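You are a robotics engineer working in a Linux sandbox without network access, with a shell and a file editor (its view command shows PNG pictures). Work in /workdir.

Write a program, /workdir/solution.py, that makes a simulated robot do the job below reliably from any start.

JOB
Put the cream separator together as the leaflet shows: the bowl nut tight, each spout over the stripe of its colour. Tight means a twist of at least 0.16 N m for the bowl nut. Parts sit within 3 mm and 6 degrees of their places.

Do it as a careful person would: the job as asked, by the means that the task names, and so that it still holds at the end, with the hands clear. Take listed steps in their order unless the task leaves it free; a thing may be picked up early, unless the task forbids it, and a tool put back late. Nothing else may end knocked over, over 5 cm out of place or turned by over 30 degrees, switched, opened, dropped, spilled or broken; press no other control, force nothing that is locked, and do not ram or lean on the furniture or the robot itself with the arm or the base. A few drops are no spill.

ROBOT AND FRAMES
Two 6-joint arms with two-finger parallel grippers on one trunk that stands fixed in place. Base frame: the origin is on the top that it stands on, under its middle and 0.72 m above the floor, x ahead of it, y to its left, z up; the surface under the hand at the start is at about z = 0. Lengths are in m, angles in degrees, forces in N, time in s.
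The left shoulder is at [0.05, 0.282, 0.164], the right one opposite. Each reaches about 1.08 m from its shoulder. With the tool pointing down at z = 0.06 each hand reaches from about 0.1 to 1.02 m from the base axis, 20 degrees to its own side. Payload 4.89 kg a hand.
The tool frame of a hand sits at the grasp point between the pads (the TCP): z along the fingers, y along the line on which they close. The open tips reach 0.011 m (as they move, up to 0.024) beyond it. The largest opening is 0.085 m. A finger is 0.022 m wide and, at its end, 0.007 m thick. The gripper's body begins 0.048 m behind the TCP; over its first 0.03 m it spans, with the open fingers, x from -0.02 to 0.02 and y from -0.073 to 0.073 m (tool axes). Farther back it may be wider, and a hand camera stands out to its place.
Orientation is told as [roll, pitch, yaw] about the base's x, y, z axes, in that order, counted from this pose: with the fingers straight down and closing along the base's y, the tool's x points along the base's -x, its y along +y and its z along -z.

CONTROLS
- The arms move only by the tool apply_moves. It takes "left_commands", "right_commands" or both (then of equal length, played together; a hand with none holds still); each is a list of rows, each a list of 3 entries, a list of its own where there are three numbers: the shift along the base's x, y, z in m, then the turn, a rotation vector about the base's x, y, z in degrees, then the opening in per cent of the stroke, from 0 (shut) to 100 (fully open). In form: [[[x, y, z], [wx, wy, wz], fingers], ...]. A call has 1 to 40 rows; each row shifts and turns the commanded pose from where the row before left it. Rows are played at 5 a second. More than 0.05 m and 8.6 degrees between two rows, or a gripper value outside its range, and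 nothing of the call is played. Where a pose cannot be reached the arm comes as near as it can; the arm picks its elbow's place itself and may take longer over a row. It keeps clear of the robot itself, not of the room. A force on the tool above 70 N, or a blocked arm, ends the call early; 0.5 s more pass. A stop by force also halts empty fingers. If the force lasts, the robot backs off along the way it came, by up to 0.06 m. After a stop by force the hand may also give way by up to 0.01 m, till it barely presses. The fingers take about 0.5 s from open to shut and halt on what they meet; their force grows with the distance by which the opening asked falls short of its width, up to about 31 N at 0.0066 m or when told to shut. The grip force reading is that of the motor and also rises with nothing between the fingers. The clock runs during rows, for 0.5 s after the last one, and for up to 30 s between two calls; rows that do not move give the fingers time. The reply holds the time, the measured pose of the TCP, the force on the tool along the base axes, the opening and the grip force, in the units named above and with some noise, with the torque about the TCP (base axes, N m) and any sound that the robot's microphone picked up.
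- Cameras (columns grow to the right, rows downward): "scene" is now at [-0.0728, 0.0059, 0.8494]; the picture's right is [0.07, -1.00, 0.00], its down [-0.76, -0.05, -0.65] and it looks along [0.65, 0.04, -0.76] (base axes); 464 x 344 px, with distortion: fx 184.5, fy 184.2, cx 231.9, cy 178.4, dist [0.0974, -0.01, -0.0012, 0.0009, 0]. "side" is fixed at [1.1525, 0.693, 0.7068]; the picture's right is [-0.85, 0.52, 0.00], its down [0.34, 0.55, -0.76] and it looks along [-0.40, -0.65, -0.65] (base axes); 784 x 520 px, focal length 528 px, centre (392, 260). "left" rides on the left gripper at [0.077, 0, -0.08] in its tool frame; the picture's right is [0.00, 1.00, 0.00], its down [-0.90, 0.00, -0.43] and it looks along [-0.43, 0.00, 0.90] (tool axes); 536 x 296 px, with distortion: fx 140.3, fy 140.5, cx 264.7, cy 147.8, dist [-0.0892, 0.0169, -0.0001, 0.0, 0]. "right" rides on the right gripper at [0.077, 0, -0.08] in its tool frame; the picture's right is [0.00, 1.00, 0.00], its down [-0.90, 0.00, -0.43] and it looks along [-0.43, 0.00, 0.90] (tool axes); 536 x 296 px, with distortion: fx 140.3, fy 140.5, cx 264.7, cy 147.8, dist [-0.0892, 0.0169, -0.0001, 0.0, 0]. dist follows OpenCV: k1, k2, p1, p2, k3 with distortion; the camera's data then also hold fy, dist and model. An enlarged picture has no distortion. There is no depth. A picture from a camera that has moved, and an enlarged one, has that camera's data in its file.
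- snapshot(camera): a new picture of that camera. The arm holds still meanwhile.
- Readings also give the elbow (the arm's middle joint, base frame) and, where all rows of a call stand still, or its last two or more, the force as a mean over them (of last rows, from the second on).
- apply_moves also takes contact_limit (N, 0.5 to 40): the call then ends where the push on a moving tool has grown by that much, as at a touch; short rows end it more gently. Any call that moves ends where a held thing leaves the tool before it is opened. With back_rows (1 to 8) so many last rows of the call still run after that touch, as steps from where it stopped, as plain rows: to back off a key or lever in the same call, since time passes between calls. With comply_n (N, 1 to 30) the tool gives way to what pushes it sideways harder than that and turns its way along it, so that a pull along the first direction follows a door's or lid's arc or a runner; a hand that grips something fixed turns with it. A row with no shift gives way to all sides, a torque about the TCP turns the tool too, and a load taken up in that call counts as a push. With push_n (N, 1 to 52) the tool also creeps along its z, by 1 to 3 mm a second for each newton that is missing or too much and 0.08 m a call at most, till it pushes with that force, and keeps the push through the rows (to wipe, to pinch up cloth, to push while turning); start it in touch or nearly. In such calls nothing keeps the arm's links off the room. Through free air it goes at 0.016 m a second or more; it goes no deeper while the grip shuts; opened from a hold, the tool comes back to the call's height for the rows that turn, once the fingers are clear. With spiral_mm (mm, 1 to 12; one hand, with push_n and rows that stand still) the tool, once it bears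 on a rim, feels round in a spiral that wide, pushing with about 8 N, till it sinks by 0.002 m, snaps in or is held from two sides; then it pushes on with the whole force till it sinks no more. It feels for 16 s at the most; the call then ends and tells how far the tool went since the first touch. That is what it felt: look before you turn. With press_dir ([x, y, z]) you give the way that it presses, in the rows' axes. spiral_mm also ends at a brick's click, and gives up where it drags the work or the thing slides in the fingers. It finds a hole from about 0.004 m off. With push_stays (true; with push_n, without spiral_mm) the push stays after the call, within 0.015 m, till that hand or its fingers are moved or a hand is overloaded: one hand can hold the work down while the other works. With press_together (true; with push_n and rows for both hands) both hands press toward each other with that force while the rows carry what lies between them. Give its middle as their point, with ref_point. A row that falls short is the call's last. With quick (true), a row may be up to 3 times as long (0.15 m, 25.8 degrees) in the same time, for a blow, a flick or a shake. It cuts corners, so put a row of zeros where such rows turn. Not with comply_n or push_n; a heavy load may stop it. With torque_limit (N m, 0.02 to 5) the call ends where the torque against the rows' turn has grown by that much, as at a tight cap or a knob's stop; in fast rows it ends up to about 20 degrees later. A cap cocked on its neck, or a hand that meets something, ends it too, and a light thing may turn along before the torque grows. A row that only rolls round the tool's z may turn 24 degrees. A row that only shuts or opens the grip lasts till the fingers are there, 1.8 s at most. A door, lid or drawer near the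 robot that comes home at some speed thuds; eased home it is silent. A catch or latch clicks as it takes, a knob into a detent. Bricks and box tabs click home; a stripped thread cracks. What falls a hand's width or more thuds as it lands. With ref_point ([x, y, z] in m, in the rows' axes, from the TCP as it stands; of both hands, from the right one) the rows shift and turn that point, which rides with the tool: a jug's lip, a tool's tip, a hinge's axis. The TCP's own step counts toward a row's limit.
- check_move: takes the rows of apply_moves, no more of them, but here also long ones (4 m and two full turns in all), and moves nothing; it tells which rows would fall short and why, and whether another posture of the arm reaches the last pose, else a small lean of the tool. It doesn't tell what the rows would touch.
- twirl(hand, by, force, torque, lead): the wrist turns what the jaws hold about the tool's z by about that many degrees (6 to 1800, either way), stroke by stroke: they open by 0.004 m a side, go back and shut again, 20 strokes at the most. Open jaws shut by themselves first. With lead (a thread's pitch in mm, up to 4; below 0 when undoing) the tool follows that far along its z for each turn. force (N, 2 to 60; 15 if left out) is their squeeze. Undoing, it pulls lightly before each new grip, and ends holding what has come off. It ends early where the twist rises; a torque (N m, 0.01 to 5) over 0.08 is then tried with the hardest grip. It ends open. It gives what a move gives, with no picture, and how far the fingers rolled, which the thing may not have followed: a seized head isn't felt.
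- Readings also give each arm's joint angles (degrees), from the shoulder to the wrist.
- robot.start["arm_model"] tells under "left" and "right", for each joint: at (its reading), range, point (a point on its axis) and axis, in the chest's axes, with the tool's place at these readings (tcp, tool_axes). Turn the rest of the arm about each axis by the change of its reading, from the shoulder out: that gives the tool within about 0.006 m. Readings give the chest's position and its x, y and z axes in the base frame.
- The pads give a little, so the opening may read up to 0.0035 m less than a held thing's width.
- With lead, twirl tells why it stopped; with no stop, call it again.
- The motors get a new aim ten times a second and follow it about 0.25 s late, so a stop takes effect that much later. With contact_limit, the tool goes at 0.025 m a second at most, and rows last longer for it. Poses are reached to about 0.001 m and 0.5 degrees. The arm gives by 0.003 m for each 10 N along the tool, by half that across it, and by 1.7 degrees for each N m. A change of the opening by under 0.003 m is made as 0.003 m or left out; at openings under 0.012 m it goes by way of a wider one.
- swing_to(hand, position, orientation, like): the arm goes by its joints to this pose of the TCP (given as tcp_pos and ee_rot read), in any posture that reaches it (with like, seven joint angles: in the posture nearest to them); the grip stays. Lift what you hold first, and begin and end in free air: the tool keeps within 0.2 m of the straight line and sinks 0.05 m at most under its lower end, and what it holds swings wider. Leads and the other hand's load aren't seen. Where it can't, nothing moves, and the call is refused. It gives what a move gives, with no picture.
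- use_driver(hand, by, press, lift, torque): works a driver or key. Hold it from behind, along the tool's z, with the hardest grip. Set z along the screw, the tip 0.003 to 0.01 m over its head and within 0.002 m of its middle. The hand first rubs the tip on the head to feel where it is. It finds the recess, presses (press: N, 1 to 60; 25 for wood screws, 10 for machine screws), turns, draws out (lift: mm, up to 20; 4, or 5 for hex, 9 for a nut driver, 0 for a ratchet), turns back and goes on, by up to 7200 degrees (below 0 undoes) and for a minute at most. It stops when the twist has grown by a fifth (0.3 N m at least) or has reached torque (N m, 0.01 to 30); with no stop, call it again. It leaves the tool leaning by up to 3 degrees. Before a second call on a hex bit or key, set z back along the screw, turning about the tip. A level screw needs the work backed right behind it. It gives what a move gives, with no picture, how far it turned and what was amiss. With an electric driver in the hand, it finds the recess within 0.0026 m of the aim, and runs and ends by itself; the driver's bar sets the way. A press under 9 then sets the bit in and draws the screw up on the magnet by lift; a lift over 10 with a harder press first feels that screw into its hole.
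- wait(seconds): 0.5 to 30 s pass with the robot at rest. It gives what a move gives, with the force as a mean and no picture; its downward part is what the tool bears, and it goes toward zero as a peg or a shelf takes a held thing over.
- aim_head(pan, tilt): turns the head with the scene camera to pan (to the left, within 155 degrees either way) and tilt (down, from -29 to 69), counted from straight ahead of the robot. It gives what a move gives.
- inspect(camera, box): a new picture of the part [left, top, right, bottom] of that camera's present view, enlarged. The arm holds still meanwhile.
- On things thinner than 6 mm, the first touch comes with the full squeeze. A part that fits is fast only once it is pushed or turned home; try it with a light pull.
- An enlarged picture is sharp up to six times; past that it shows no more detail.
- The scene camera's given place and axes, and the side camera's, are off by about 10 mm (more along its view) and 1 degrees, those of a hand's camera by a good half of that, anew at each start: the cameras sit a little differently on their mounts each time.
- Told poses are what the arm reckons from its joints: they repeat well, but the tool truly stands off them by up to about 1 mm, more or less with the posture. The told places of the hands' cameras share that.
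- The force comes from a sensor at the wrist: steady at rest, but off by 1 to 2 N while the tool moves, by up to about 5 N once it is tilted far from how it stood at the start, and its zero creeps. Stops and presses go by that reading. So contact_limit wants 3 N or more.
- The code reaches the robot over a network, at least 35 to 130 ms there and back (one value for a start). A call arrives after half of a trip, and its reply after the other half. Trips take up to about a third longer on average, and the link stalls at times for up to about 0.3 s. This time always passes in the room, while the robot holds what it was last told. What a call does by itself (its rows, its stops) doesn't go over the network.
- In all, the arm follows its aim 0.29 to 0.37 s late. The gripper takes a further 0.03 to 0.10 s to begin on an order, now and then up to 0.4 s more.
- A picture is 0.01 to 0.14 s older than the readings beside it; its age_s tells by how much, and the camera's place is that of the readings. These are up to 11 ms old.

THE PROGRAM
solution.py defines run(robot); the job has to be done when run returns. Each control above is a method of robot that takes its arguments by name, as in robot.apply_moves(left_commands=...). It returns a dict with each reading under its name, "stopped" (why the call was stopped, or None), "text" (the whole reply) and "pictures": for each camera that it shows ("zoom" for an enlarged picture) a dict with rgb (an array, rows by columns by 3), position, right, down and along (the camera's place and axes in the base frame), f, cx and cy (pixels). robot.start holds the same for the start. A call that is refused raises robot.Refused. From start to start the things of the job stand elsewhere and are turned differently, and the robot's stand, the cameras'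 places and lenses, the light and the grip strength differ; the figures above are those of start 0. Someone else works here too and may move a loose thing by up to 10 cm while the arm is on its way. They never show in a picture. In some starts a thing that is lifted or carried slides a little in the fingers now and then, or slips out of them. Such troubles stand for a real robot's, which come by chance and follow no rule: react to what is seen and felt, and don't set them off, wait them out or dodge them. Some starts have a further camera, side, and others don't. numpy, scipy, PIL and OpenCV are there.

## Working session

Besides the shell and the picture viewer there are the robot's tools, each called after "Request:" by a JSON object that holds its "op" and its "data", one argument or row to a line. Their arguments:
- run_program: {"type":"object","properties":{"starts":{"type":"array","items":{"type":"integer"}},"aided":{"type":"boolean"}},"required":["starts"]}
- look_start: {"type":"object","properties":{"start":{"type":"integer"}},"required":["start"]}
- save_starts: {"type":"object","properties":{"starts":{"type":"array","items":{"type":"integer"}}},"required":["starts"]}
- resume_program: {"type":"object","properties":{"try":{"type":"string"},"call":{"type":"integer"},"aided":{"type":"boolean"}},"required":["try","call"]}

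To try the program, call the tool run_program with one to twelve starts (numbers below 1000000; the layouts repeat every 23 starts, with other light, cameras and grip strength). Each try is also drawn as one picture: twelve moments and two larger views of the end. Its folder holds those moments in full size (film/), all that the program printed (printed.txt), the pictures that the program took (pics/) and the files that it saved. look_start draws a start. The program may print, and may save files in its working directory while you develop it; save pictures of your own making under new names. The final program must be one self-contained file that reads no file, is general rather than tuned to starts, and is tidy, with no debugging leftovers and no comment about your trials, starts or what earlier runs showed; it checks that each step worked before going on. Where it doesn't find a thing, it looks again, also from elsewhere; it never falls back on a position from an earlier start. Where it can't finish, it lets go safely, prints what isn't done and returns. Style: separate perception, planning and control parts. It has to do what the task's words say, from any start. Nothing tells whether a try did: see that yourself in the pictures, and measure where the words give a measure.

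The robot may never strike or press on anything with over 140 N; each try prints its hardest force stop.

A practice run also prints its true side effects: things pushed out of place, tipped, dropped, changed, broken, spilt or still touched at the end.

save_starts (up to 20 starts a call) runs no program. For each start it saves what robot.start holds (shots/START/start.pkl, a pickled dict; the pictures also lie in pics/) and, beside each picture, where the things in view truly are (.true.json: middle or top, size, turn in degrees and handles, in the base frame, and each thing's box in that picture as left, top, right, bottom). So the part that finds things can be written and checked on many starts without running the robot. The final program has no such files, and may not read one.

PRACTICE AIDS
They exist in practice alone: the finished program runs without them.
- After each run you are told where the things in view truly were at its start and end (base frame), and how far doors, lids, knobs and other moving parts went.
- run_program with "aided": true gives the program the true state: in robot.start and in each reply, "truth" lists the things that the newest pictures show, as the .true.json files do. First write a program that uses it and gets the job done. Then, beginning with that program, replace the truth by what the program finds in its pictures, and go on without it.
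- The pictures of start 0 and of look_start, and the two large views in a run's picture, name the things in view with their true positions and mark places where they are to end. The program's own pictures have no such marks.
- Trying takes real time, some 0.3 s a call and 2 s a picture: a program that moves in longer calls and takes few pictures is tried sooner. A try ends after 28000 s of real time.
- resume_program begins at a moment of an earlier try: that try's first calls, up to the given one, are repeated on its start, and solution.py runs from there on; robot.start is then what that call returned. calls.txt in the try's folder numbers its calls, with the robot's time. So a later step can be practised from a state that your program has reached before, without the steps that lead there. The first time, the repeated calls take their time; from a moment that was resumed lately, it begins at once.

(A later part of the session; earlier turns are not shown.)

```bash
cd /workdir; cat src/00_head.py src/10_geometry.py src/20_parts.py src/25_job.py
```

```text
"""Puts a cream separator together with a two-armed robot."""

import heapq
from copy import copy
from dataclasses import dataclass, field, replace
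from functools import cached_property, lru_cache
from itertools import product

import cv2
import numpy as np
from scipy.spatial.transform import Rotation
# --------------------------------------------------------------------------- geometry

MM = 0.001
UP = np.array([0.0, 0.0, 1.0])
DOWN = np.diag([-1.0, 1.0, -1.0])


def unit(v):
    return v / np.linalg.norm(v, axis=-1, keepdims=True)


def turn(axis, degrees):
    return Rotation.from_euler(axis, degrees, degrees=True).as_matrix()


def spin(vector):
    """The rotation matrix of a rotation vector in radians."""
    return Rotation.from_rotvec(vector).as_matrix()


def between(a, b):
    """The shortest rotation that takes direction a to direction b."""
    return Rotation.align_vectors([b], [a])[0].as_matrix()


def angle(a, b):
    return float(np.degrees(np.arccos(np.clip(unit(a) @ unit(b), -1, 1))))


def wrap(degrees):
    return (degrees + 180) % 360 - 180


def heading(v):
    return float(np.degrees(np.arctan2(v[1], v[0])))


def level(degrees):
    """The level unit vector with that heading."""
    return np.array([np.cos(np.radians(degrees)), np.sin(np.radians(degrees)), 0.0])


def gap(a, b):
    """The distance between two points as seen from above."""
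    return float(np.hypot(a[0] - b[0], a[1] - b[1]))


def tool_axes(yaw, pitch=0.0, roll=0.0):
    """The axes of a tool that points down. A pitch above 0 leans the fingers away from the camera."""
    return turn("z", yaw) @ spin(np.radians([roll, -pitch, 0])) @ DOWN


def tool_angles(R):
    """The yaw, pitch and roll that tool_axes takes to these axes."""
    _, _, z, w = Rotation.from_matrix(R @ DOWN).as_quat()
    yaw = wrap(2 * np.degrees(np.arctan2(z, w)))
    lean = Rotation.from_matrix(turn("z", -yaw) @ R @ DOWN).as_rotvec(degrees=True)
    return np.array([yaw, -lean[1], lean[0]])


def drum(bottom, radius, height):
    """Points on the two rims of an upright cylinder."""
    rim = np.array([level(degrees) for degrees in range(0, 360, 20)]) * radius + bottom
    return np.vstack([rim, rim + UP * height])


class Pose:
    """A place p and the axes R (as columns) of a frame."""

    def __init__(self, p=(0, 0, 0), R=None):
        self.p = np.array(p, float)
        self.R = np.eye(3) if R is None else np.array(R, float)

    def __mul__(self, other):
        return Pose(self.p + self.R @ other.p, self.R @ other.R)

    def inverse(self):
        return Pose(-self.R.T @ self.p, self.R.T)

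    def out(self, points):
        return np.asarray(points) @ self.R.T + self.p

    def into(self, points):
        return (np.asarray(points) - self.p) @ self.R

    def shifted(self, shift):
        return Pose(self.p + shift, self.R)

    def raised(self, height):
        return self.shifted(UP * height)

    def apart(self, other):
        """How far two poses differ: their distance, and that of a turn on a lever of 50 mm."""
        return np.linalg.norm(self.p - other.p) + 0.05 * Rotation.from_matrix(self.R.T @ other.R).magnitude()

    @property
    def axis(self):
        return self.R[:, 2]

    @property
    def tilt(self):
        return angle(self.axis, UP)

    @property
    def yaw(self):
        return heading(self.R[:, 0])


class Lathe:
    """A turned solid. Its outline is (radius, height) in mm, counter-clockwise; a third entry 0
    marks a corner that shows only as an outline."""

    def __init__(self, outline):
        self.corners = np.array([c[:2] for c in outline], float) * MM
        self.sharp = np.array([len(c) == 2 and c[0] > 0 for c in outline])
        self.sides = np.roll(self.corners, -1, axis=0) - self.corners
        self.normals = unit(self.sides)[:, ::-1] * [1, -1]
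        self.real = self.corners[:, 0] + np.roll(self.corners[:, 0], -1) > 0

    @staticmethod
    def _round(rz, phi):
        rz = np.broadcast_to(rz, (len(phi), 2))
        return np.column_stack([rz[:, 0] * np.cos(phi), rz[:, 0] * np.sin(phi), rz[:, 1]])

    def edges(self, eye, spacing):
        """Points on the rims and on the outline as seen from eye, with tangents and normals."""
        found = []
        for k in np.flatnonzero(self.corners[:, 0] > 0):
            count = max(10, int(2 * np.pi * self.corners[k, 0] / spacing))
            phi = (np.arange(count) + 0.37 * k) * 2 * np.pi / count
            if not self.sharp[k]:
                rays = eye - self._round(self.corners[k], phi)
                phi = phi[np.prod([(self._round(self.normals[j], phi) * rays).sum(1) for j in (k - 1, k)], axis=0) < 0]
            found.append((self._round(self.corners[k], phi), self._round((1, 0), phi + np.pi / 2),
                          self._round(unit(self.normals[k] + self.normals[k - 1]), phi)))
        for k in np.flatnonzero(self.real):
            corner, side, normal = self.corners[k], self.sides[k], self.normals[k]
            count = int(np.linalg.norm(side) / spacing)
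            reach = normal[0] * np.hypot(eye[0], eye[1])
            need = normal[0] * corner[0] - normal[1] * (eye[2] - corner[1])
            if count and abs(need) < abs(reach):
                along = corner + side * (np.arange(count)[:, None] + 0.5) / count
                for sign in (-1, 1):
                    phi = np.full(count, np.arctan2(eye[1], eye[0]) + sign * np.arccos(need / reach))
                    found.append((self._round(along, phi), self._round(unit(side), phi), self._round(normal, phi)))
        return [np.vstack(column) for column in zip(*found)]

    def surface(self, spacing):
        """Points spread evenly over the surface, with their normals."""
        found = []
        for k in np.flatnonzero(self.real):
            rows = max(1, round(np.linalg.norm(self.sides[k]) / spacing))
            for row in range(rows):
                rz = self.corners[k] + self.sides[k] * (row + 0.5) / rows
                count = max(4, int(2 * np.pi * rz[0] / spacing))
                phi = (np.arange(count) + 0.37 * row) * 2 * np.pi / count
                found.append((self._round(rz, phi), self._round(self.normals[k], phi)))
        return [np.vstack(column) for column in zip(*found)]

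    def hides(self, points, eye):
        """Whether the solid lies between each point and the eye."""
        ray = eye - points
        (r0, z0), (dr, dz) = self.corners[self.real].T, self.sides[self.real].T
        dz = np.where(np.abs(dz) < 1e-6, 1e-6, dz)
        share0, share1 = (points[:, 2:] - z0) / dz, ray[:, 2:] / dz
        wide0, wide1 = r0 + dr * share0, dr * share1
        a = (ray[:, :2] ** 2).sum(1, keepdims=True) - wide1 ** 2
        b = (ray[:, :2] * points[:, :2]).sum(1, keepdims=True) - wide0 * wide1
        c = (points[:, :2] ** 2).sum(1, keepdims=True) - wide0 ** 2
        hidden = np.zeros(len(points), bool)
        with np.errstate(invalid="ignore", divide="ignore"):
            root = np.sqrt(b * b - a * c)
            for t in ((-b - root) / a, (-b + root) / a):
                share = share0 + t * share1
                hidden |= ((t > 0) & (t < 1) & (share >= 0) & (share <= 1)).any(1)
        return hidden

    def distance(self, points):
        """How far the points lie outside the solid; below 0 within it."""
        rz = np.column_stack([np.hypot(points[:, 0], points[:, 1]), points[:, 2]])[:, None] - self.corners
        share = np.clip((rz * self.sides).sum(2) / (self.sides ** 2).sum(1), 0, 1)
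        far = np.linalg.norm(rz - share[..., None] * self.sides, axis=2)[:, self.real].min(1)
        dr, dz = self.sides.T
        crossed = ((rz[..., 1] > 0) != (rz[..., 1] > dz)) & ((rz[..., 0] * dz - rz[..., 1] * dr) * dz < 0)
        return np.where(crossed.sum(1) % 2, -far, far)


class Block:
    """A box between two corners, given in m."""

    def __init__(self, low, high):
        self.low, self.high = np.array(low, float), np.array(high, float)

    @property
    def corners(self):
        return np.array(list(product(*zip(self.low, self.high))))

    def _grid(self, spacing):
        """Points all over the box, and for each the faces that it lies on (-1, 0 or 1 along each axis)."""
        counts = np.ceil((self.high - self.low) / spacing).astype(int)
        index = np.indices(counts + 1).reshape(3, -1).T
        return self.low + (self.high - self.low) * index / counts, (index == counts) * 1.0 - (index == 0)

    def edges(self, eye, spacing):
        points, faces = self._grid(spacing)
        on = np.abs(faces).sum(1) == 2
        return points[on], 1 - np.abs(faces[on]), unit(faces[on])

    def surface(self, spacing):
        points, faces = self._grid(spacing)
        on = faces.any(1)
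        return points[on], unit(faces[on])

    def hides(self, points, eye):
        ray = eye - points
        t = (np.array([self.low, self.high])[:, None] - points) / np.where(ray == 0, 1e-9, ray)
        enter, leave = t.min(0).max(1), t.max(0).min(1)
        return (enter < leave) & (leave > 0) & (enter < 1)

    def distance(self, points):
        beyond = np.maximum(self.low - points, points - self.high)
        return np.linalg.norm(np.maximum(beyond, 0), axis=1) + np.minimum(beyond.max(1), 0)


class Shape:
    """A rigid body made of solids, each given alone or as (solid, its pose in the body)."""

    def __init__(self, *pieces, spacing=0.004):
        self.pieces = [piece if isinstance(piece, tuple) else (piece, Pose()) for piece in pieces]
        skins = [(place, *solid.surface(spacing)) for solid, place in self.pieces]
        self.skin = np.vstack([place.out(points) for place, points, _ in skins])
        self.normals = np.vstack([normals @ place.R.T for place, _, normals in skins])
        self.bounds = Block(self.skin.min(0) - spacing / 2, self.skin.max(0) + spacing / 2)
        self.middle = (self.bounds.low + self.bounds.high) / 2
        self.radius = np.linalg.norm(self.skin - self.middle, axis=1).max() + spacing

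    @cached_property
    def parts(self):
        return [Shape(piece) for piece in self.pieces]

    def distance(self, points):
        return np.min([solid.distance(place.into(points)) for solid, place in self.pieces], axis=0)
# --------------------------------------------------------------------------- models: the gripper and the parts

STROKE = 0.0853


def finger_reach(width):
    """How far the finger tips stand out beyond the TCP at an opening."""
    return float(min(0.0241, np.sqrt(0.05715 ** 2 - (width / 2 - 0.0052) ** 2) - 0.0321))


def finger_blocks(width, grown=0.0):
    """Boxes in the tool frame that cover the fingers and the palm; the two pads come first."""
    tip, half = finger_reach(width), width / 2
    one = [((-0.011, half, tip - 0.038), (0.011, half + 0.0075, tip)),
           ((-0.009, half + 0.002, tip - 0.04), (0.009, half + 0.014, tip - 0.013)),
           ((-0.02, half, tip - 0.055), (0.02, half + 0.018, tip - 0.037)),
           ((-0.014, half + 0.018, tip - 0.055), (0.014, half + 0.033, tip - 0.037)),
           ((-0.02, min(half, 0.014), -0.095), (0.02, min(half + 0.055, 0.074), tip - 0.052))]
    boxes = [box for lo, hi in one for box in ((lo, hi), ((lo[0], -hi[1], lo[2]), (hi[0], -lo[1], hi[2])))]
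    boxes.append(((-0.022, -0.045, -0.08), (0.022, 0.045, -0.048)))
    return [Block(np.array(lo) - grown, np.array(hi) + grown) for lo, hi in boxes]


HOUSING = [Block((-0.034, -0.034, -0.125), (0.034, 0.034, -0.082)),
           Block((0.064, -0.018, -0.12), (0.102, 0.018, -0.078)),
           Block((0.034, -0.01, -0.132), (0.07, 0.01, -0.105)),
           Block((-0.058, -0.022, -0.125), (-0.034, 0.022, -0.073))]


def spout(height):
    """The outlet tube of a spout; it points along the part's x."""
    return Lathe([(0, 0), (9.4, 0, 0), (9.4, 70), (6.4, 70), (6.4, 60, 0), (0, 60)]), Pose(
        (0.0475, 0, height * MM), turn("y", 90))


def post(radius, height):
    return Lathe([(0, 0), (radius, 0), (radius, height), (0, height)])


BASE = Shape(Lathe([(0, 0), (70, 0), (70, 10), (62.3, 13.8, 0), (62, 58, 0), (57.5, 66.5, 0), (54, 70.2),
                    (44.4, 70.2, 0), (44.4, 73, 0), (42, 76.3), (4.5, 76.3, 0), (4.5, 85.7, 0), (2.5, 89.7, 0),
                    (0, 90.5)]))
FOOT = Shape(Lathe([(0, 0), (15, 0, 0), (15, 10, 0), (36, 11), (36, 15.6), (29, 15.6, 0), (29, 17.7), (27, 19.7),
                    (5.8, 19.7, 0), (5.8, 80.7), (6, 93, 0), (5, 96), (0, 96)]))
RING = Shape(Lathe([(30, 0), (35.5, 0), (35.5, 4.8), (30, 4.8)]), spacing=0.003)
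DISTRIBUTOR = Shape(Lathe([(6.5, 0, 0), (26, 0), (26, 2), (16.3, 15), (11, 15, 0), (11, 52, 0), (9, 58), (6.5, 58)]))
DISC = Shape(Lathe([(11.6, 16.5), (11.6, 14.5, 0), (26, 0, 0), (29, 0), (29, 2), (16.5, 16.5)]))
TOP_CONE = Shape(Lathe([(26, 0, 0), (29, 0), (29, 2), (16.5, 16.5), (14.8, 16.5, 0), (14.8, 27), (11.6, 27),
                        (11.6, 14.5, 0)]))
HOOD = Shape(Lathe([(33, 0, 0), (35.5, 0), (35.5, 34.5), (19.5, 51.5), (19.5, 62.7), (18.5, 63.7), (6.8, 63.7),
                    (6.8, 60, 0), (17, 60, 0), (17, 50, 0), (33, 33, 0)]))
NUT = Shape(Lathe([(6.3, 0), (14.7, 0), (14.7, 13.2), (6.3, 13.2)]), spacing=0.003)
MILK_SPOUT = Shape(Lathe([(44.7, 0, 0), (48.6, 0), (48.6, 86.3), (44.7, 86.3), (44.7, 64, 0), (40, 64, 0), (24.3, 83),
                          (24.3, 80, 0), (40, 61, 0), (44.7, 61, 0)]), spout(73))
CREAM_SPOUT = Shape(Lathe([(44, 0, 0), (44, 6.4, 0), (48.6, 6.4), (48.6, 34), (44.9, 34), (44.9, 10, 0), (38, 10, 0),
                           (20, 21), (20, 18, 0), (38, 7, 0), (41, 7, 0), (41, 0, 0)]), spout(20))
CHAMBER = Shape(Lathe([(0, 0), (44, 0, 0), (44, 6.6, 0), (48.5, 6.6), (48.5, 44.6), (44.8, 44.6), (44.8, 10.6), (0, 10.6)]))
FLOAT = Shape(Lathe([(0, 0), (39, 0), (39, 10.7), (8, 13.4), (8, 26.5), (5.9, 28.4), (0, 28.4)]))
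TANK = Shape(Lathe([(0, 0), (44, 0, 0), (44, 7, 0), (52, 7, 0), (75, 25, 0), (88, 45, 0), (92.1, 80.5), (88.8, 80.5),
                    (85, 47, 0), (72, 27, 0), (48.5, 10.3), (11.8, 10.3, 0), (11.8, 32.5), (8, 32.5), (5.6, 28, 0),
                    (5.6, 10.2, 0), (0, 10.2)]), spacing=0.005)
STOPPER = Shape(Lathe([(0, 0), (3, 0), (5, 5, 0), (5, 60, 0), (0, 60)]),
                Lathe([(0, 60), (6.5, 60), (11, 65, 0), (11, 80, 0), (8, 83), (0, 83)]), spacing=0.003)
PLANK = Block((-0.146, -0.429, -0.01), (0.24, 0.445, 0))
DRYING_BOARD = Shape(PLANK, spacing=0.1)
HOLDER = Shape(Lathe([(5.9, 0, 0), (24, 0), (24, 28.2), (5.9, 28.2)]))
PEG = Shape(post(13, 28))
RAILS = Shape(Block((-0.04, -0.024, 0), (0.04, -0.016, 0.012)), Block((-0.04, 0.016, 0), (0.04, 0.024, 0.012)))
LEAFLET = Shape(Block((-0.003, -0.211, 0), (0, 0.211, 0.3)), spacing=0.012)
LEAFLET_ROOM = Shape(Block((-0.008, -0.216, 0), (0.005, 0.216, 0.305)), spacing=0.1)
DASHER = Shape(Lathe([(0, 135), (28, 135, 0), (28, 137), (15, 137, 0), (15, 158.5), (4, 158.5), (4, 137, 0), (0, 137)]))
DASHER_BLADES = Shape(post(58, 143), spacing=0.02)
OPEN_HAND = Shape(*finger_blocks(STROKE), *HOUSING, spacing=0.03)
TURNING_HAND = Shape(Lathe([(0, -160), (106, -160), (106, -76), (78, -76), (78, -28), (58, -28), (58, -13), (36, -13),
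                            (36, 24), (0, 24)]), spacing=0.02)
# --------------------------------------------------------------------------- models: how parts are held and where they go

BOARD = 0.010
TIP_FLOOR = -0.0025
KNOB = 0.0725
STOPPER_BALANCE = 0.055
THREAD_LEAD = 0.00175
NUT_RUN = 0.011


@dataclass(frozen=True)
class Grip:
    """A way to hold a part. The pads close to a width round a point at some height in the part: on its axis,
    or on its wall at a radius. That point lies some depth behind their tips and aside from their middle.
    The part may be let go up to some drop over its place, and lean by some slack in degrees."""
    height: float
    depth: float
    width: float
    opening: float
    pitches: tuple
    radius: float = 0.0
    aside: float = 0.0
    drop: float = 0.0
    slack: float = 1.0
    fits: bool = True

    @property
    def squeeze(self):
        return max(0.0, self.width - 0.012)

    def point(self, pitch):
        """The held point in the tool's frame."""
        return np.array([np.sign(pitch) * self.aside, 0, finger_reach(self.width) - self.depth])

    def tool(self, azimuth, pitch, wall=1):
        """The tool's pose in the part's frame."""
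        R = tool_axes(azimuth, pitch)
        return Pose(UP * self.height + R[:, 1] * wall * self.radius - R @ self.point(pitch), R)


def either(*pitches):
    return tuple(signed for pitch in pitches for signed in dict.fromkeys((pitch, -pitch)))


def wall_grip(rim, depth=0.010):
    return Grip(rim, depth, 0.005, 0.016, (-20, -10, 20, 10, -30, 30, 0), radius=0.0467)


RIM_GRIPS = (Grip(0.001, 0.005, 0.058, 0.070, either(0, 10, 20, 30), drop=0.024),
             Grip(0.001, 0.005, 0.058, 0.070, either(42, 50), aside=0.005, drop=0.024),
             Grip(0.001, 0.0012, 0.058, 0.068, (0,), drop=0.024))


@dataclass(eq=False)
class Kind:
    """A kind of thing: its shape, its colour as log(red / green) and log(blue / green), and its grips.
    It waits with its bottom at some height, maybe on a perch."""
    name: str
    shape: Shape
    hue: tuple
    grips: tuple = ()
    count: int = 1
    height: float = BOARD
    perch: Shape = None
    has_tube: bool = False

    @property
    def body(self):
        return self.shape.parts[0] if self.has_tube else self.shape


STEEL, BRASS = (0.09, -0.10), (0.33, -0.53)
base = Kind("stand", BASE, (0.43, -0.14))
foot = Kind("bowl foot", FOOT, STEEL, (Grip(0.070, 0.016, 0.012, 0.040, either(0, 10, 20, 30)),))
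ring = Kind("rubber ring", RING, (0.68, -0.23), height=0.022, perch=RAILS, grips=(
    Grip(-0.0015, 0, 0.0055, 0.015, (-48,), radius=0.03275, aside=0.011, drop=0.012, slack=4),
    Grip(0.0003, 0, 0.0055, 0.015, (-48, -43), radius=0.03275, aside=0.011, slack=4, fits=False)))
distributor = Kind("distributor", DISTRIBUTOR, BRASS, (Grip(0.042, 0.016, 0.022, 0.045, either(0, 10, 20, 30)),))
disc = Kind("cone disc", DISC, STEEL, RIM_GRIPS, count=8, height=0.022, perch=PEG)
top_cone = Kind("green top cone", TOP_CONE, (-0.25, -0.34), height=0.022, perch=PEG,
                grips=(Grip(0.0225, 0.004, 0.0296, 0.045, either(0, 10, 18)), *RIM_GRIPS))
hood = Kind("bowl hood", HOOD, STEEL, (Grip(0.0595, 0.005, 0.0387, 0.055, either(0, 10, 20)),
                                       Grip(0.026, 0.007, 0.0707, STROKE, either(20, 30))))
nut = Kind("bowl nut", NUT, BRASS, (Grip(0.007, 0.005, 0.0294, 0.045, (0,)),
                                    Grip(0.009, 0.004, 0.0294, 0.045, either(12, 24), aside=0.003, fits=False)))
milk_spout = Kind("blue spout", MILK_SPOUT, (-0.15, 0.11), (wall_grip(0.0863, 0.0085),), has_tube=True)
cream_spout = Kind("yellow spout", CREAM_SPOUT, (0.22, -0.67), (wall_grip(0.034),), has_tube=True)
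chamber = Kind("float chamber", CHAMBER, STEEL, (wall_grip(0.0446),))
tin_float = Kind("float", FLOAT, STEEL, (Grip(0.022, 0.004, 0.016, 0.032, either(0, 10, 20, 28), aside=0.003),
                                         Grip(0.0225, 0.004, 0.016, 0.032, either(42), aside=0.006)))
tank = Kind("milk tank", TANK, (0.06, -0.05), (Grip(0.023, 0.008, 0.0239, 0.040, (0, 10, -10, -18)),
                                               Grip(0.023, 0.008, 0.0239, 0.040, (18,), fits=False)))
stopper = Kind("stopper", STOPPER, STEEL,
               (Grip(KNOB, 0.0055, 0.022, 0.040, either(45, 55, 35, 65, 20), aside=-0.005, slack=2.5),
                Grip(KNOB, 0.0055, 0.022, 0.036, either(90, 75, 105), fits=False),
                Grip(0.044, 0.003, 0.010, 0.024, either(90, 70, 110), fits=False)), height=0.0)
holder = Kind("stopper's holder", HOLDER, (0.22, -0.14))
dasher = Kind("dasher", DASHER, (0.19, -0.12), height=0.0)
ON_BOARD = (foot, ring, distributor, disc, top_cone, hood, nut, milk_spout, cream_spout, chamber, tin_float, tank, holder)
HOOD_HOLD = Grip(0.0175, 0.008, 0.0707, STROKE, (75, 77))


@dataclass
class Step:
    """A step of the leaflet. The part goes onto another one; its bottom meets that one's mouth on its way
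    down to the seat (both counted from the stand's bottom). A screwed part is turned on by some degrees.
    A step is blind if the hand's camera does not see the mouth well while the part is held. A seated part may seem
    too high or off centre by some doubt."""
    kind: Kind
    onto: Kind
    mouth: float
    seat: float
    screw: float = 0.0
    blind: bool = False
    doubt: float = 0.003


STEPS = (Step(foot, base, 0.0905, 0.0761),
         Step(ring, foot, 0.101, 0.0917, doubt=0.005),
         Step(distributor, foot, 0.1721, 0.0957, doubt=0.002),
         *(Step(disc, distributor, 0.1721, 0.098 + 0.00315 * k, doubt=0.002) for k in range(disc.count)),
         Step(top_cone, distributor, 0.1721, 0.1227, doubt=0.002),
         Step(hood, foot, 0.1721, 0.0975, blind=True),
         Step(nut, foot, 0.174, 0.172, screw=150),
         Step(milk_spout, base, 0.0783, 0.070),
         Step(cream_spout, milk_spout, 0.1563, 0.1502, blind=True),
         Step(chamber, cream_spout, 0.1842, 0.178, blind=True),
         Step(tin_float, chamber, 0.1984, 0.1877, doubt=0.002),
         Step(tank, chamber, 0.2226, 0.2159, blind=True),
         Step(stopper, tank, 0.2484, 0.2261, blind=True))
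```

```bash
cd /workdir; cat src/30_vision.py src/35_fit.py
```

```text
# --------------------------------------------------------------------------- perception: pictures

def sample(image, uv):
    """The image's values at the pixels uv (any leading shape)."""
    flat = uv.reshape(-1, 2).astype(np.float32)
    count, columns = len(flat), 4096
    if count > columns:
        flat = np.pad(flat, ((0, -count % columns), (0, 0))).reshape(-1, columns, 2)
    else:
        flat = np.pad(flat, ((0, 1), (0, 0)))[None]
    values = cv2.remap(image, flat, None, cv2.INTER_LINEAR, borderMode=cv2.BORDER_CONSTANT)
    return values.reshape(-1, *image.shape[2:])[:count].reshape(uv.shape[:-1] + image.shape[2:])


class View:
    """An undistorted picture with its camera, and the hand that carries the camera."""

    def __init__(self, picture, mount=None, tool=None, width=0.085):
        self.rgb = np.asarray(picture["rgb"])[..., :3].astype(np.float32)
        axes = np.column_stack([picture["right"], picture["down"], picture["along"]])
        self.told = Pose(picture["position"], Rotation.from_matrix(axes).as_matrix())
        self.f, self.centre = picture["f"], np.array([picture["cx"], picture["cy"]]) - 0.5
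        self.size = np.array(self.rgb.shape[1::-1])
        self.tool, self.width = tool, width
        self._slopes, self._fields = None, {}
        self.mount(mount or Pose())

    def mount(self, mount):
        """Takes the camera to sit that far off its told place."""
        self.camera, self._mask = self.told * mount, None

    def project(self, points):
        q = self.camera.into(points)
        return q[..., :2] / np.maximum(q[..., 2:], 1e-3) * self.f + self.centre

    def pixel_size(self, point):
        return max(self.camera.into(point)[2], 0.02) / self.f

    def frames(self, points, margin):
        """Whether the points lie in the picture, by a margin in pixels."""
        uv = self.project(points)
        return ((uv >= margin) & (uv < self.size - margin)).all(-1) & (self.camera.into(points)[..., 2] > 0.02)

    def shows(self, points):
        """Whether the points lie in the picture and are not behind the fingers."""
        shown = self.frames(points, 3)
        if self.tool is not None and shown.any():
            column, row = self.project(points[shown]).astype(int).T
            eye, inside = self.tool.into(self.camera.p), self.tool.into(points[shown])
            doubtful = np.flatnonzero(self.finger_mask[row, column])
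            hidden = np.zeros(len(inside), bool)
            for block in finger_blocks(self.width, 0.0015) if len(doubtful) else ():
                hidden[doubtful] |= block.hides(inside[doubtful], eye)
            shown[shown] = ~hidden
        return shown

    @property
    def finger_mask(self):
        if self._mask is None:
            self._mask = np.zeros(self.rgb.shape[:2], np.uint8)
            for block in finger_blocks(self.width, 0.0015):
                outline = np.clip(self.project(self.tool.out(block.surface(1.0)[0])), -1e4, 1e4)
                cv2.fillConvexPoly(self._mask, cv2.convexHull(outline.astype(np.int32)), 1)
        return self._mask

    @property
    def slopes(self):
        """Slopes of brightness and of two colour differences, along columns and along rows."""
        if self._slopes is None:
            log = np.log(self.rgb + 12) - 0.5 * np.log(270 - self.rgb)
            grey = cv2.GaussianBlur(log.mean(2), (0, 0), 0.8)
            hues = cv2.GaussianBlur(np.diff(log, axis=2), (0, 0), 1.1) * 1.5
            planes = np.dstack([grey, hues])
            self._slopes = [cv2.Scharr(planes, cv2.CV_32F, *way, scale=1 / 32) for way in ((1, 0), (0, 1))]
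            strength = np.sqrt(sum((s ** 2).sum(2) for s in self._slopes))
            self.noise = max(0.004, float(np.percentile(strength[::3, ::3], 35)))
        return self._slopes

    def field(self, blur):
        """How clearly an edge runs through each pixel, as cosine and sine of twice its normal's angle."""
        blur = max(0.5, round(blur * 2) / 2)
        if blur not in self._fields:
            gx, gy = self.slopes
            xx, yy, xy = (gx * gx).sum(2), (gy * gy).sum(2), (gx * gy).sum(2)
            raw = np.dstack([xx - yy, 2 * xy]) / (xx + yy + (4 * self.noise) ** 2)[..., None]
            self._fields[blur] = cv2.GaussianBlur(raw, (0, 0), blur)
        return self._fields[blur]

    def normals(self, points, tangents):
        along = unit(self.project(points + tangents * 1e-4) - self.project(points) + 1e-12)
        return along[:, ::-1] * [1, -1]

    def visible(self, points, normals, solids):
        """Whether the points can be seen past the solids, given as (shape, pose)."""
        seen = self.shows(points)
        lifted, rays = points + normals * 0.00008, unit(points - self.camera.p)
        for shape, pose in solids:
            aside = np.linalg.norm(np.cross(rays, pose.out(shape.middle) - self.camera.p), axis=1)
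            for solid, place in shape.pieces:
                doubtful = seen & (aside < shape.radius)
                if doubtful.any():
                    frame = pose * place
                    seen[doubtful] = ~solid.hides(frame.into(lifted[doubtful]), frame.into(self.camera.p))
        return seen

    def edges(self, shape, pose, spacing, others=()):
        """The points and tangents of the edges of a shape that this picture should show."""
        found = []
        for solid, place in shape.pieces:
            frame = pose * place
            points, tangents, normals = solid.edges(frame.into(self.camera.p), spacing)
            found.append((frame.out(points), tangents @ frame.R.T, normals @ frame.R.T))
        points, tangents, normals = (np.vstack(column) for column in zip(*found))
        seen = self.visible(points, normals, [(shape, pose), *others])
        return points[seen], tangents[seen]

    def colours(self, shape, pose, others=()):
        """The colours of the picture where it should show the shape's surface."""
        points, normals = pose.out(shape.skin), shape.normals @ pose.R.T
        facing = (unit(self.camera.p - points) * normals).sum(1) > 0.3
        points, normals = points[facing], normals[facing]
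        return sample(self.rgb, self.project(points[self.visible(points, normals, [(shape, pose), *others])]))

    def agreement(self, points, tangents, blur, shifts=np.zeros((1, 3))):
        """For each shift and each edge point, how clearly the picture has that edge there (-1 to 1)."""
        n = self.normals(points, tangents)
        doubled = np.column_stack([n[:, 0] ** 2 - n[:, 1] ** 2, 2 * n[:, 0] * n[:, 1]]).astype(np.float32)
        q = self.camera.into(points).astype(np.float32)[None] + (shifts @ self.camera.R).astype(np.float32)[:, None]
        uv = q[..., :2] * (self.f / np.maximum(q[..., 2:], 1e-3)) + self.centre.astype(np.float32)
        return np.einsum("knc,nc->kn", sample(self.field(blur), uv), doubled)

    def offsets(self, points, tangents, span):
        """For each edge point the distance in pixels to the picture's edge within span, how sure that
        is, and the change of that distance with the point's place."""
        uv, n = self.project(points), self.normals(points, tangents)
        steps = np.arange(-span, span + 0.01, 0.5)
        line = uv[:, None] + steps[:, None] * n[:, None]
        strip = line[:, :, None] + np.array([-1.5, 0, 1.5])[:, None] * (n[:, ::-1] * [1, -1])[:, None, None]
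        gx, gy = (sample(s, strip).mean(2) for s in self.slopes)
        nx, ny = n[:, 0, None, None], n[:, 1, None, None]
        across = np.linalg.norm(gx * nx + gy * ny, axis=2)
        aslant = np.linalg.norm(gx * ny - gy * nx, axis=2)[:, 1:-1]
        left, middle, right = across[:, :-2], across[:, 1:-1], across[:, 2:]
        sure = middle ** 2 / (middle ** 2 + (3 * self.noise) ** 2)
        sure *= (middle >= left) & (middle > right) & (aslant < 0.6 * middle)
        best = np.argmax(sure * middle ** 0.25 * np.exp(-(steps[1:-1] / span) ** 2), axis=1)
        left, middle, right, sure = (a[np.arange(len(best)), best] for a in (left, middle, right, sure))
        offset = steps[1:-1][best] + 0.25 * (left - right) / np.minimum(left - 2 * middle + right, -1e-9)
        q = self.camera.into(points)
        slope = np.column_stack([n, -(n * q[:, :2]).sum(1) / q[:, 2]]) * self.f / q[:, 2:]
        return np.where(sure > 0, offset, 0), sure, slope @ self.camera.R.T
# --------------------------------------------------------------------------- perception: fitting shapes to pictures


@dataclass
class Fit:
    """Where a shape lies, and the share of its edges that the pictures confirm."""
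    pose: Pose
    support: float
    count: int


def spread(shift, tilt=0.0, yaw=0.0):
    """How far a pose may be off: along three axes in mm, then about them in degrees."""
    return np.concatenate([np.broadcast_to(shift, 3) * MM, np.radians([*np.broadcast_to(tilt, 2), yaw])]) + 1e-7


def edge_terms(view, shape, pose, frame, span, others=()):
    """The normal equations of the small shift and turn, in a frame, that bring the shape's edges onto
    those of the picture; then how many edge points were found, and how many were looked for."""
    spacing = max(3 * view.pixel_size(frame.p), 0.0012)
    points, tangents = view.edges(shape, pose, spacing, others)
    if len(points) < 6:
        return np.zeros((6, 6)), np.zeros(6), 0.0, 0
    offsets, sure, slopes = view.offsets(points, tangents, span + 0.5)
    weights = sure * np.clip(1 - (offsets / span) ** 2, 0, 1) ** 2
    rows = np.hstack([slopes @ frame.R, np.cross(points - frame.p, slopes) @ frame.R])
    return (rows.T * weights) @ rows, rows.T @ (weights * offsets), weights.sum(), len(points)


def fit(views, shape, pose, leeway, others=(), frame=None, reach=0.002):
    """Moves a shape onto the pictures' edges that lie within some reach of its own. Its leeway counts
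    in the frame, if one is given."""
    frame, moved = frame or Pose(pose.out(shape.middle)), np.zeros(6)
    for within in np.geomspace(reach, 0.0005, 3 + int(reach / 0.001)).tolist() + [0.0005]:
        spans = [np.clip(round(2 * within / view.pixel_size(frame.p)) / 2, 2, 20) for view in views]
        terms = [edge_terms(view, shape, pose, frame, span, others) for view, span in zip(views, spans)]
        matrix, pull, found, count = (sum(column) for column in zip(*terms))
        trust = 16 / np.mean(spans) ** 2 * min(1.0, 60 / max(found, 1.0))
        step = np.linalg.solve(trust * matrix + np.diag(leeway ** -2), trust * pull - moved / leeway ** 2)
        moved += step
        pose = frame * Pose(step[:3], spin(step[3:])) * frame.inverse() * pose
    return Fit(pose, found / (count + 4), count)


def scan(views, shape, pose, shifts, step, others=()):
    """How well the pictures agree with the shape at each shift of its pose."""
    total, count = np.zeros(len(shifts)), 12
    for view in views:
        size = view.pixel_size(pose.out(shape.middle))
        points, tangents = view.edges(shape, pose, max(4 * size, min(shape.radius / 5, 0.012)), others)
        if len(points):
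            total += view.agreement(points, tangents, 0.45 * step / size, shifts).sum(1)
            count += len(points)
    return total / count


def lattice(spans, step):
    """Shifts on a grid, within so much to either side along the three axes."""
    return np.array(list(product(*(np.arange(-int(span / step), int(span / step) + 1) * step for span in spans))))


def locate(views, shape, poses, spans, leeway, others=(), frame=None, step=0.001):
    """Fits a shape that lies near one of some poses, within a span along each of the base's axes."""
    if not views:
        return Fit(poses[0], 0.0, 0)
    step = max(step, max(spans) / 10, 1.5 * min(view.pixel_size(poses[0].out(shape.middle)) for view in views))
    shifts = lattice(spans, step)
    scores = [scan(views, shape, pose, shifts, step, others) for pose in poses]
    fits = []
    for k in np.argsort([-score.max() for score in scores])[:3]:
        shift = shifts[scores[k].argmax()]
        fits.append(fit(views, shape, poses[k].shifted(shift), leeway, others, frame and frame.shifted(shift), 1.3 * step))
    return max(fits, key=lambda found: found.support)


def sweep(views, shape, rests, region, wanted, is_free):
    """The likeliest free poses of a shape that lies in a region (a block) in one of the poses of rest."""
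    step = float(np.clip(shape.radius / 14, 0.002, 0.004))
    shifts, cell = lattice((10 * step, 10 * step, 0), step * 0.999), 21 * step
    peaks = []
    for x, y in product(*(np.arange(region.low[k] + cell / 2, region.high[k] + cell / 2, cell) for k in (0, 1))):
        near = [view for view in views if view.frames((x, y, rests[0].p[2]), -15)]
        for rest in rests if near else ():
            pose = rest.shifted((x, y, 0))
            scores = scan(near, shape, pose, shifts, step)
            peaks.append((scores.max(), pose.shifted(shifts[scores.argmax()])))
    best = []
    for _, pose in sorted(peaks, key=lambda peak: -peak[0]):
        if len(best) < wanted and all(gap(pose.p, p.p) > 0.012 or angle(pose.axis, p.axis) > 30 for p in best):
            best += [pose] * is_free(pose)
    return best


def calibrate(views, shape, pose, mount):
    """The camera's true seat on its hand and the shape's pose, from views of it from several sides."""
    leeway = np.concatenate([spread((30, 30, 0.05)), spread(8, 0.8, 0.8)])
    own, moved = [], np.zeros(12)
    for view in views:
        view.mount(mount)
        own.append(locate([view], shape, [pose], (0.03, 0.03, 0.012), spread(20)).pose)
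    for span in (2, 4, 3, 2, 2, 1.5):
        matrix, pull = np.diag(leeway ** -2), -moved / leeway ** 2
        for view, seen in zip(views, own):
            terms = edge_terms(view, shape, seen, Pose(seen.p), span)
            R, lever = view.camera.R, np.cross(np.eye(3), seen.p - view.camera.p)
            rows = np.hstack([np.eye(6), -np.block([[R, -lever @ R], [np.zeros((3, 3)), R]])])
            trust = 4 * min(1.0, 60 / max(terms[2], 1.0))
            matrix += trust * rows.T @ terms[0] @ rows
            pull += trust * rows.T @ (terms[1] + terms[0][:, :3] @ (seen.p - pose.p))
        step = np.linalg.solve(matrix, pull)
        moved += step
        pose, mount = pose.shifted(step[:3]), mount * Pose(step[6:9], spin(step[9:]))
        own = [pose] * len(views)
        for view in views:
            view.mount(mount)
    return mount, pose
```

```bash
cd /workdir; cat src/40_scene.py
```

```text
# --------------------------------------------------------------------------- perception: the scene

SEEN = 0.24
ENOUGH_EDGE = 25
STRIPE_WIDTH = 32
STRIPE_RINGS = ((0.0595, 0.063, 2), (0.058, 0.066, 1.5), (0.053, 0.0702, 0), (0.0505, 0.0702, 0))


@dataclass(eq=False)
class Thing:
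    """A thing where it was last seen. It is lost once a picture shows that it is no longer there.
    Its misses are the grips that failed: the points where the fingers shut, with the tool's axes."""
    kind: Kind
    pose: Pose
    lost: bool = False
    misses: list = field(default_factory=list)

    @property
    def solid(self):
        return self.kind.shape, self.pose

    @property
    def middle(self):
        return self.pose.out(self.kind.body.middle)

    @property
    def points(self):
        return self.pose.out(self.kind.shape.skin)

    def clashes(self, other):
        """Whether the two cannot both be where they are thought to be."""
        apart = gap(self.middle, other.middle)
        if apart < 0.012:
            return not (self.kind is stopper and other.kind is holder and self.pose.tilt < 10)
        return apart < 0.25 and other.kind.shape.distance(other.pose.into(self.pose.out(self.kind.body.skin))).min() < -0.0015

    @property
    def misses_here(self):
        return [miss for miss in self.misses if gap(miss.p, self.middle) < 0.04]


def hues(colours):
    logs = np.log(colours + 8)
    return logs[..., [0, 2]] - logs[..., [1]]


def framing(views, point):
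    return [view for view in views if view.frames(point, -15)] or views


def lying(shape, middle, direction, tilt):
    R = turn("z", direction) @ turn("y", tilt)
    return Pose(middle - R @ shape.middle, R)


def squared(kind, pose):
    """The same pose, with a turn about the part's own axis that does not depend on how it was found."""
    if kind.has_tube:
        return pose
    if pose.tilt < 45:
        return Pose(pose.p, between(UP, pose.axis))
    return Pose(pose.p, turn("z", heading(pose.axis)) @ turn("y", pose.tilt))


def rest_leeway(kind, pose):
    return spread((4, 4, 0.5), 0.5, 6) if pose.tilt > 45 else spread((4, 4, 1.2 * (kind is not dasher)), 0, 4 * kind.has_tube)


def hue_match(views, kind, pose, others):
    """How well the pictures show the colour of a kind of thing at a pose, from 0 to 1. Colours fade in a glare."""
    colours = np.vstack([np.zeros((0, 3)), *(view.colours(kind.shape, pose, others) for view in views)])
    if not len(colours):
        return 0.0
    glare = colours.max(1)
    dull = glare <= max(150, np.percentile(glare, 20))
    fade = np.clip((250 - np.median(glare[dull])) / 100, 0.3, 1)
    off = np.linalg.norm(np.median(hues(colours[dull]), axis=0) - fade * np.array(kind.hue))
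    return np.exp(-0.5 * (max(0.0, off - 0.12) / 0.14) ** 2)


def piece_fit(views, shape, piece, pose, others):
    """How well the pictures show one piece of a shape."""
    return fit(views, piece, pose, spread(0.2), [(shape, pose), *others], reach=0.0005)


def rated(views, kind, found, others=()):
    """A fit whose support also counts how well the colour matches, and that each piece is there."""
    support, pose = found.support, found.pose
    for part in kind.shape.parts if len(kind.shape.pieces) > 1 else ():
        piece = piece_fit(views, kind.shape, part, pose, others)
        if piece.count > found.count / 5:
            support = min(support, np.sqrt(found.support * piece.support))
    return Fit(squared(kind, pose), support * hue_match(views, kind, pose, others), found.count)


def turned_to_tube(views, kind, pose, turns, step, others=()):
    """A spout's pose, turned about its axis to where the pictures show its tube; unturned if they don't."""
    poses = [pose * Pose(R=turn("z", degrees)) for degrees in turns]
    scores = [scan(views, kind.shape.parts[1], at, np.zeros((1, 3)), step, [(kind.shape, at), *others])[0] for at in poses]
    return poses[np.argmax(scores)] if max(scores) > 0.08 else pose


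def locate_part(views, kind, poses, spans, leeway, others, frame=None):
    """Locates a kind of thing as any shape, but minds that a spout's tube may be turned further off."""
    found = locate(views, kind.shape, poses, spans, leeway, others, frame)
    if not kind.has_tube or not views:
        return found
    pose = turned_to_tube(views, kind, found.pose, np.arange(-15, 15.1, 0.5), 0.001, others)
    return max(found, fit(views, kind.shape, pose, leeway, others, frame), key=lambda one: one.support)


def fit_standing(views, kind, rough):
    """The fit of an upright thing near a rough pose."""
    leeway = rest_leeway(kind, rough)
    if kind.has_tube:
        rough = turned_to_tube(views, kind, fit(views, kind.body, rough, leeway, reach=0.004).pose, range(0, 360, 2), 0.003)
    return fit(views, kind.shape, rough, leeway, reach=0.004)


def find_leaflet(views):
    """The fit of the leaflet on its easel."""
    poses = [Pose((0.55, -0.35, -0.001), turn("z", yaw) @ turn("y", -29.3)) for yaw in range(-12, 13, 4)]
    shifts = lattice((0.12, 0.25, 0), 0.005)
    scores = np.array([scan(views, LEAFLET, pose, shifts, 0.005) for pose in poses])
    k, j = np.unravel_index(scores.argmax(), scores.shape)
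    poses = [Pose(poses[k].p + shifts[j], turn("z", yaw) @ poses[k].R) for yaw in range(-5, 6)]
    return locate(views, LEAFLET, poses, (0.02, 0.02, 0), spread((10, 10, 0), 0, 3))


def find_stripes(views, stand, solids):
    """The headings of the blue and the yellow stripe on the stand's red shoulder, or None."""
    outward = np.array([level(degrees) for degrees in range(360)])
    fading, blueness = np.zeros((2, 360)), np.zeros((2, 360))
    for view, (radius, height, slope) in product(views, STRIPE_RINGS):
        points, normals = stand.p + outward * radius + UP * height, unit(outward * slope + UP)
        shown = view.visible(points + normals * 0.001, normals, solids)
        shown &= (unit(view.camera.p - points) * normals).sum(1) > 0.2
        red, blue = hues(sample(view.rgb, view.project(points))).T
        blueness += [blue * shown, shown]
        for k in (1, 2, 3):
            both = np.roll(shown, k) & np.roll(shown, -k)
            fading += [(np.roll(red, k) - np.roll(red, -k)) * both, both]
    fading, blueness = (total / np.maximum(count, 1) for total, count in (fading, blueness))
    sides = np.maximum([np.roll(fading, STRIPE_WIDTH // 2), -np.roll(fading, -STRIPE_WIDTH // 2)], 0)
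    scores = np.sqrt(sides.prod(0))
    first = scores.argmax()
    second = (scores * (np.abs(wrap(np.arange(360) - first)) > STRIPE_WIDTH)).argmax()
    (less, yellow), (more, blue) = sorted((np.roll(blueness, 12 - k)[:25].mean(), k) for k in (first, second))
    return {milk_spout: blue, cream_spout: yellow} if scores[second] > 0.07 and more - less > 0.08 else None


def find_held(views, thing, tool, width, held_point, others):
    """The fit of a thing in the fingers, which may have slid there or turned about the held point.
    It has no support unless it lies against both pads."""
    frame, fits = Pose(tool.out(held_point), tool.R), []
    for span, swings in ((0.005, (-4, 0, 4)), (0.016, range(-30, 31, 6))):
        poses = [frame * Pose(R=turn("y", swing)) * frame.inverse() * thing.pose for swing in swings]
        found = locate_part(views, thing.kind, poses, (span,) * 3, spread((3, 1.5, 3), (2.5, 5), 3), others, frame)
        skin = tool.into(found.pose.out(thing.kind.body.skin))
        found.support *= all(abs(pad.distance(skin).min()) < 0.003 for pad in finger_blocks(width)[:2])
        fits.append(found)
        if found.support > 2 * SEEN:
            break
    return fits[-1] if fits[-1].support > fits[0].support + 0.1 else fits[0]


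class Scene:
    """What is known of the table: the loose things, the stack from the stand up, and what never moves."""

    def __init__(self):
        self.loose, self.stack, self.perches, self.furniture = [], [], [], {}
        self.board, self.spots, self.stripes = None, [], None

    def solids(self, *without):
        return self.perches + [thing.solid for thing in self.stack + self.loose if thing not in without]

    def without(self, thing):
        rest = copy(self)
        rest.loose = [other for other in self.loose if other is not thing]
        return rest

    def is_free(self, thing, but=None):
        """Whether a thing can be at its place: not in another one, and not under the furniture."""
        return not any(thing.clashes(other) for other in self.stack + self.loose if other is not but and not other.lost) and not any(
            shape.pieces[0][0].hides(pose.into([thing.middle]), pose.into(thing.middle + UP))[0] for shape, pose in self.furniture.items())

    def ground(self, points):
        """The height of the board or of the table under some points."""
        return BOARD * (PLANK.distance(self.board.into(points) * [1, 1, 0] - UP * 0.001) < 0)

    def settled(self, middle, direction):
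        """The pose in which the stopper comes to lie with its middle over a point."""
        poses = [lying(STOPPER, middle * [1, 1, 0], direction, tilt) for tilt in range(70, 104)]
        poses = [pose.raised((self.ground(points) - points[:, 2]).max()) for pose in poses for points in [pose.out(STOPPER.skin)]]
        return min(poses, key=lambda pose: pose.out(UP * STOPPER_BALANCE)[2])

    def fit_lying_stopper(self, views, rough, span, turns, others=()):
        """The fit of the stopper near a rough pose: on the board, on the table or across the board's edge."""
        for span, turns in ((span, turns), (0.003, (-3, 0, 3))):
            poses = [self.settled(rough.out(STOPPER.middle) + [ahead * span, 0, 0], heading(rough.axis) + turned)
                     for ahead in (-0.6, 0, 0.6) for turned in turns]
            found = locate(views, STOPPER, poses, (span, span, 0), rest_leeway(stopper, rough), others, step=span / 8)
            rough = found.pose
        return found

    def lacks(self, kind):
        return sum(thing.kind is kind for thing in self.loose + self.stack) < kind.count

    def candidates(self, views, kind, region, heights=(), but=None):
        """The likeliest free places of a kind of thing in a region, the best first."""
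        choices = [[Pose(UP * height)] for height in {kind.height, *heights}]
        if kind is stopper:
            choices = [[Pose()], [Pose(UP * BOARD)], [lying(STOPPER, UP * 0.015, direction, 84) for direction in range(0, 360, 15)]]
        found = []
        for rests in choices:
            wanted = kind.count + 5 + len(rests) // 3
            for rough in sweep(views, kind.body, rests, region, wanted, lambda pose: self.is_free(Thing(kind, pose), but)):
                near = framing(views, rough.out(kind.body.middle))
                if rough.tilt > 45:
                    one = self.fit_lying_stopper(near, rough, 0.016, (-6, 0, 6, 174, 180, 186))
                else:
                    one = fit_standing(near, kind, rough)
                found.append(rated(near, kind, one))
        return sorted(found, key=lambda one: -one.support)

    def add_loose(self, views, kinds, region):
        """Adds the things of some kinds that the pictures show and that are not known yet."""
        offers = [(found, kind) for kind in kinds if self.lacks(kind) for found in self.candidates(views, kind, region)]
        for found, kind in sorted(offers, key=lambda offer: -offer[0].support):
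            thing = Thing(kind, found.pose)
            if found.support > SEEN and self.lacks(kind) and self.is_free(thing):
                self.loose.append(thing)
                if kind.perch:
                    self.perches.append((kind.perch, Pose((*thing.pose.p[:2], BOARD))))

    def mark_stand(self, views, region):
        """Whether one of the pictures, which need not agree closely, shows the stand; it then begins the stack."""
        fits = [found for view in views for found in self.candidates([view], base, region)[:1] if found.count > 6 * ENOUGH_EDGE]
        best = max(fits, key=lambda found: found.support, default=None)
        if best and best.support > 1.3 * SEEN:
            self.stack = [Thing(base, Pose((*best.pose.p[:2], BOARD)))]
        return bool(self.stack)

    def mark_dasher(self, views, region):
        """Whether the pictures show the dasher in a region."""
        found = [found for found in self.candidates(views, dasher, region)[:1] if found.support > SEEN]
        if found:
            self.furniture[DASHER_BLADES] = found[0].pose
        return bool(found)

    def mark_leaflet(self, views):
        """Whether the pictures show the leaflet standing."""
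        found = views and find_leaflet(views)
        if found and found.support > SEEN:
            self.furniture[LEAFLET_ROOM] = found.pose
        return LEAFLET_ROOM in self.furniture

    def mark_board(self, views):
        """Finds the board round the stand, and keeps the arms off the clutter beside it and by the trunk."""
        self.board = locate(views, DRYING_BOARD, [self.stack[0].pose], (0.01, 0.01, 0), spread((2, 2, 0), 0, 0.2), self.solids()).pose
        self.furniture[DRYING_BOARD] = self.board.raised(TIP_FLOOR)
        self.spots = [spot for spot in self.board.p + lattice((0.5, 0.8, 0), 0.03) if self.ground(drum(spot, 0.05, 0)).all()]
        left = self.board.out(PLANK.high)[1] + 0.05
        for low, high in (((0.135, -0.19, 0), (0.33, 0.3, 0.125)), ((0.3, left, 0), (1.1, 1.2, 0.16))):
            self.furniture[Shape(Block(low, high), spacing=0.1)] = Pose()

    def confirm(self, views, thing, span=0.008):
        """Whether the pictures show a thing near its place, which is then set right; None if they can't tell."""
        kind, others = thing.kind, self.solids(thing)
        if thing.pose.tilt > 45:
            found = self.fit_lying_stopper(views, thing.pose, span, (-8, -4, 0, 4, 8), others)
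        else:
            found = locate_part(views, kind, [thing.pose], (span, span, 0), rest_leeway(kind, thing.pose), others)
        if found.count < ENOUGH_EDGE:
            return None
        found = rated(views, kind, found, others)
        if found.support > SEEN:
            thing.pose = found.pose
        return bool(found.support > SEEN)

    def search(self, views, thing, region):
        """Whether the pictures show a lost thing somewhere in a region, where it is then taken to be."""
        best = Fit(thing.pose, SEEN, 0)
        for found in self.candidates(views, thing.kind, region, (0.0, BOARD), thing):
            there = replace(thing, pose=found.pose)
            found.support *= 0.7 ** len(there.misses_here)
            if found.support > best.support and self.is_free(there, thing):
                best = found
        thing.pose, thing.lost = best.pose, not best.count
        return not thing.lost

    def sight_stack(self, views, mouth, others):
        """Whether the pictures show the stack round a point near its place, which is then set right.
        The discs are left out of that: their rims lie too close together to be told apart."""
        origin = self.stack[0].pose
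        shape = Shape(*((solid, origin.inverse() * thing.pose * place) for thing in self.stack if thing.kind is not disc
                        for solid, place in thing.kind.shape.pieces), spacing=0.02)
        others = others + [thing.solid for thing in self.stack if thing.kind is disc]
        found = locate(views, shape, [origin], (0.004, 0.004, 0), spread((1.5, 1.5, 0.7)), others, Pose(mouth))
        if found.count < ENOUGH_EDGE or found.support < SEEN:
            return False
        for thing in self.stack:
            thing.pose = thing.pose.shifted((found.pose.p - origin.p) * [1, 1, 0])
        return True

    def take_seat(self, views, thing, step):
        """Whether the pictures show a thing on its seat; it then joins the stack. Else it is taken to be
        where they show it, or lost."""
        kind, seat, others = thing.kind, self.seat(step), self.solids(thing)
        for span in (0.002, 0.007):
            found = locate_part(views, kind, [seat.raised(0.007)], (span, span, 0.009), spread((1.2, 1.2, 4), 4, 4 * kind.has_tube), others)
            if found.support > 1.5 * SEEN:
                break
        pose, height = squared(kind, found.pose), found.pose.p[2] - seat.p[2]
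        support = found.support * hue_match(views, kind, pose, others) ** 0.5
        if kind.has_tube:
            support = min(support, piece_fit(views, kind.shape, kind.shape.parts[1], pose, others).support)
        thing.lost = support < SEEN or height < (-0.0018 if self.stack[-1].kind is kind else -0.005)
        thing.pose = seat if thing.lost else pose
        askew = pose.tilt > 3.5 or kind.has_tube and abs(wrap(pose.yaw - seat.yaw)) > 2.8
        if thing.lost or height > step.doubt or gap(pose.p, seat.p) > min(step.doubt, 0.003) or askew:
            return False
        thing.pose = Pose(seat.p, turn("z", pose.yaw))
        self.loose.remove(thing)
        self.stack.append(thing)
        return True

    def seat(self, step):
        """The pose that a step's part is to end in."""
        onto = next(thing for thing in self.stack if thing.kind is step.onto)
        yaw = self.stripes[step.kind] if step.kind.has_tube else 0
        return Pose((*onto.pose.p[:2], self.stack[0].pose.p[2] + step.seat), turn("z", yaw))

    def part(self, step):
        """The loose thing that a step is to be done with, or None."""
        things = [thing for thing in self.loose if thing.kind is step.kind]
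        return min(things, key=lambda thing: (thing.lost, gap(thing.pose.p, self.stack[0].pose.p)), default=None)

    def ahead(self, step):
        """The scene as it will be when a step's turn has come."""
        later = copy(self)
        later.stack = list(self.stack)
        for earlier in STEPS[len(self.stack) - 1:STEPS.index(step)]:
            later = later.without(later.part(earlier))
            later.stack.append(Thing(earlier.kind, later.seat(earlier)))
        return later
```

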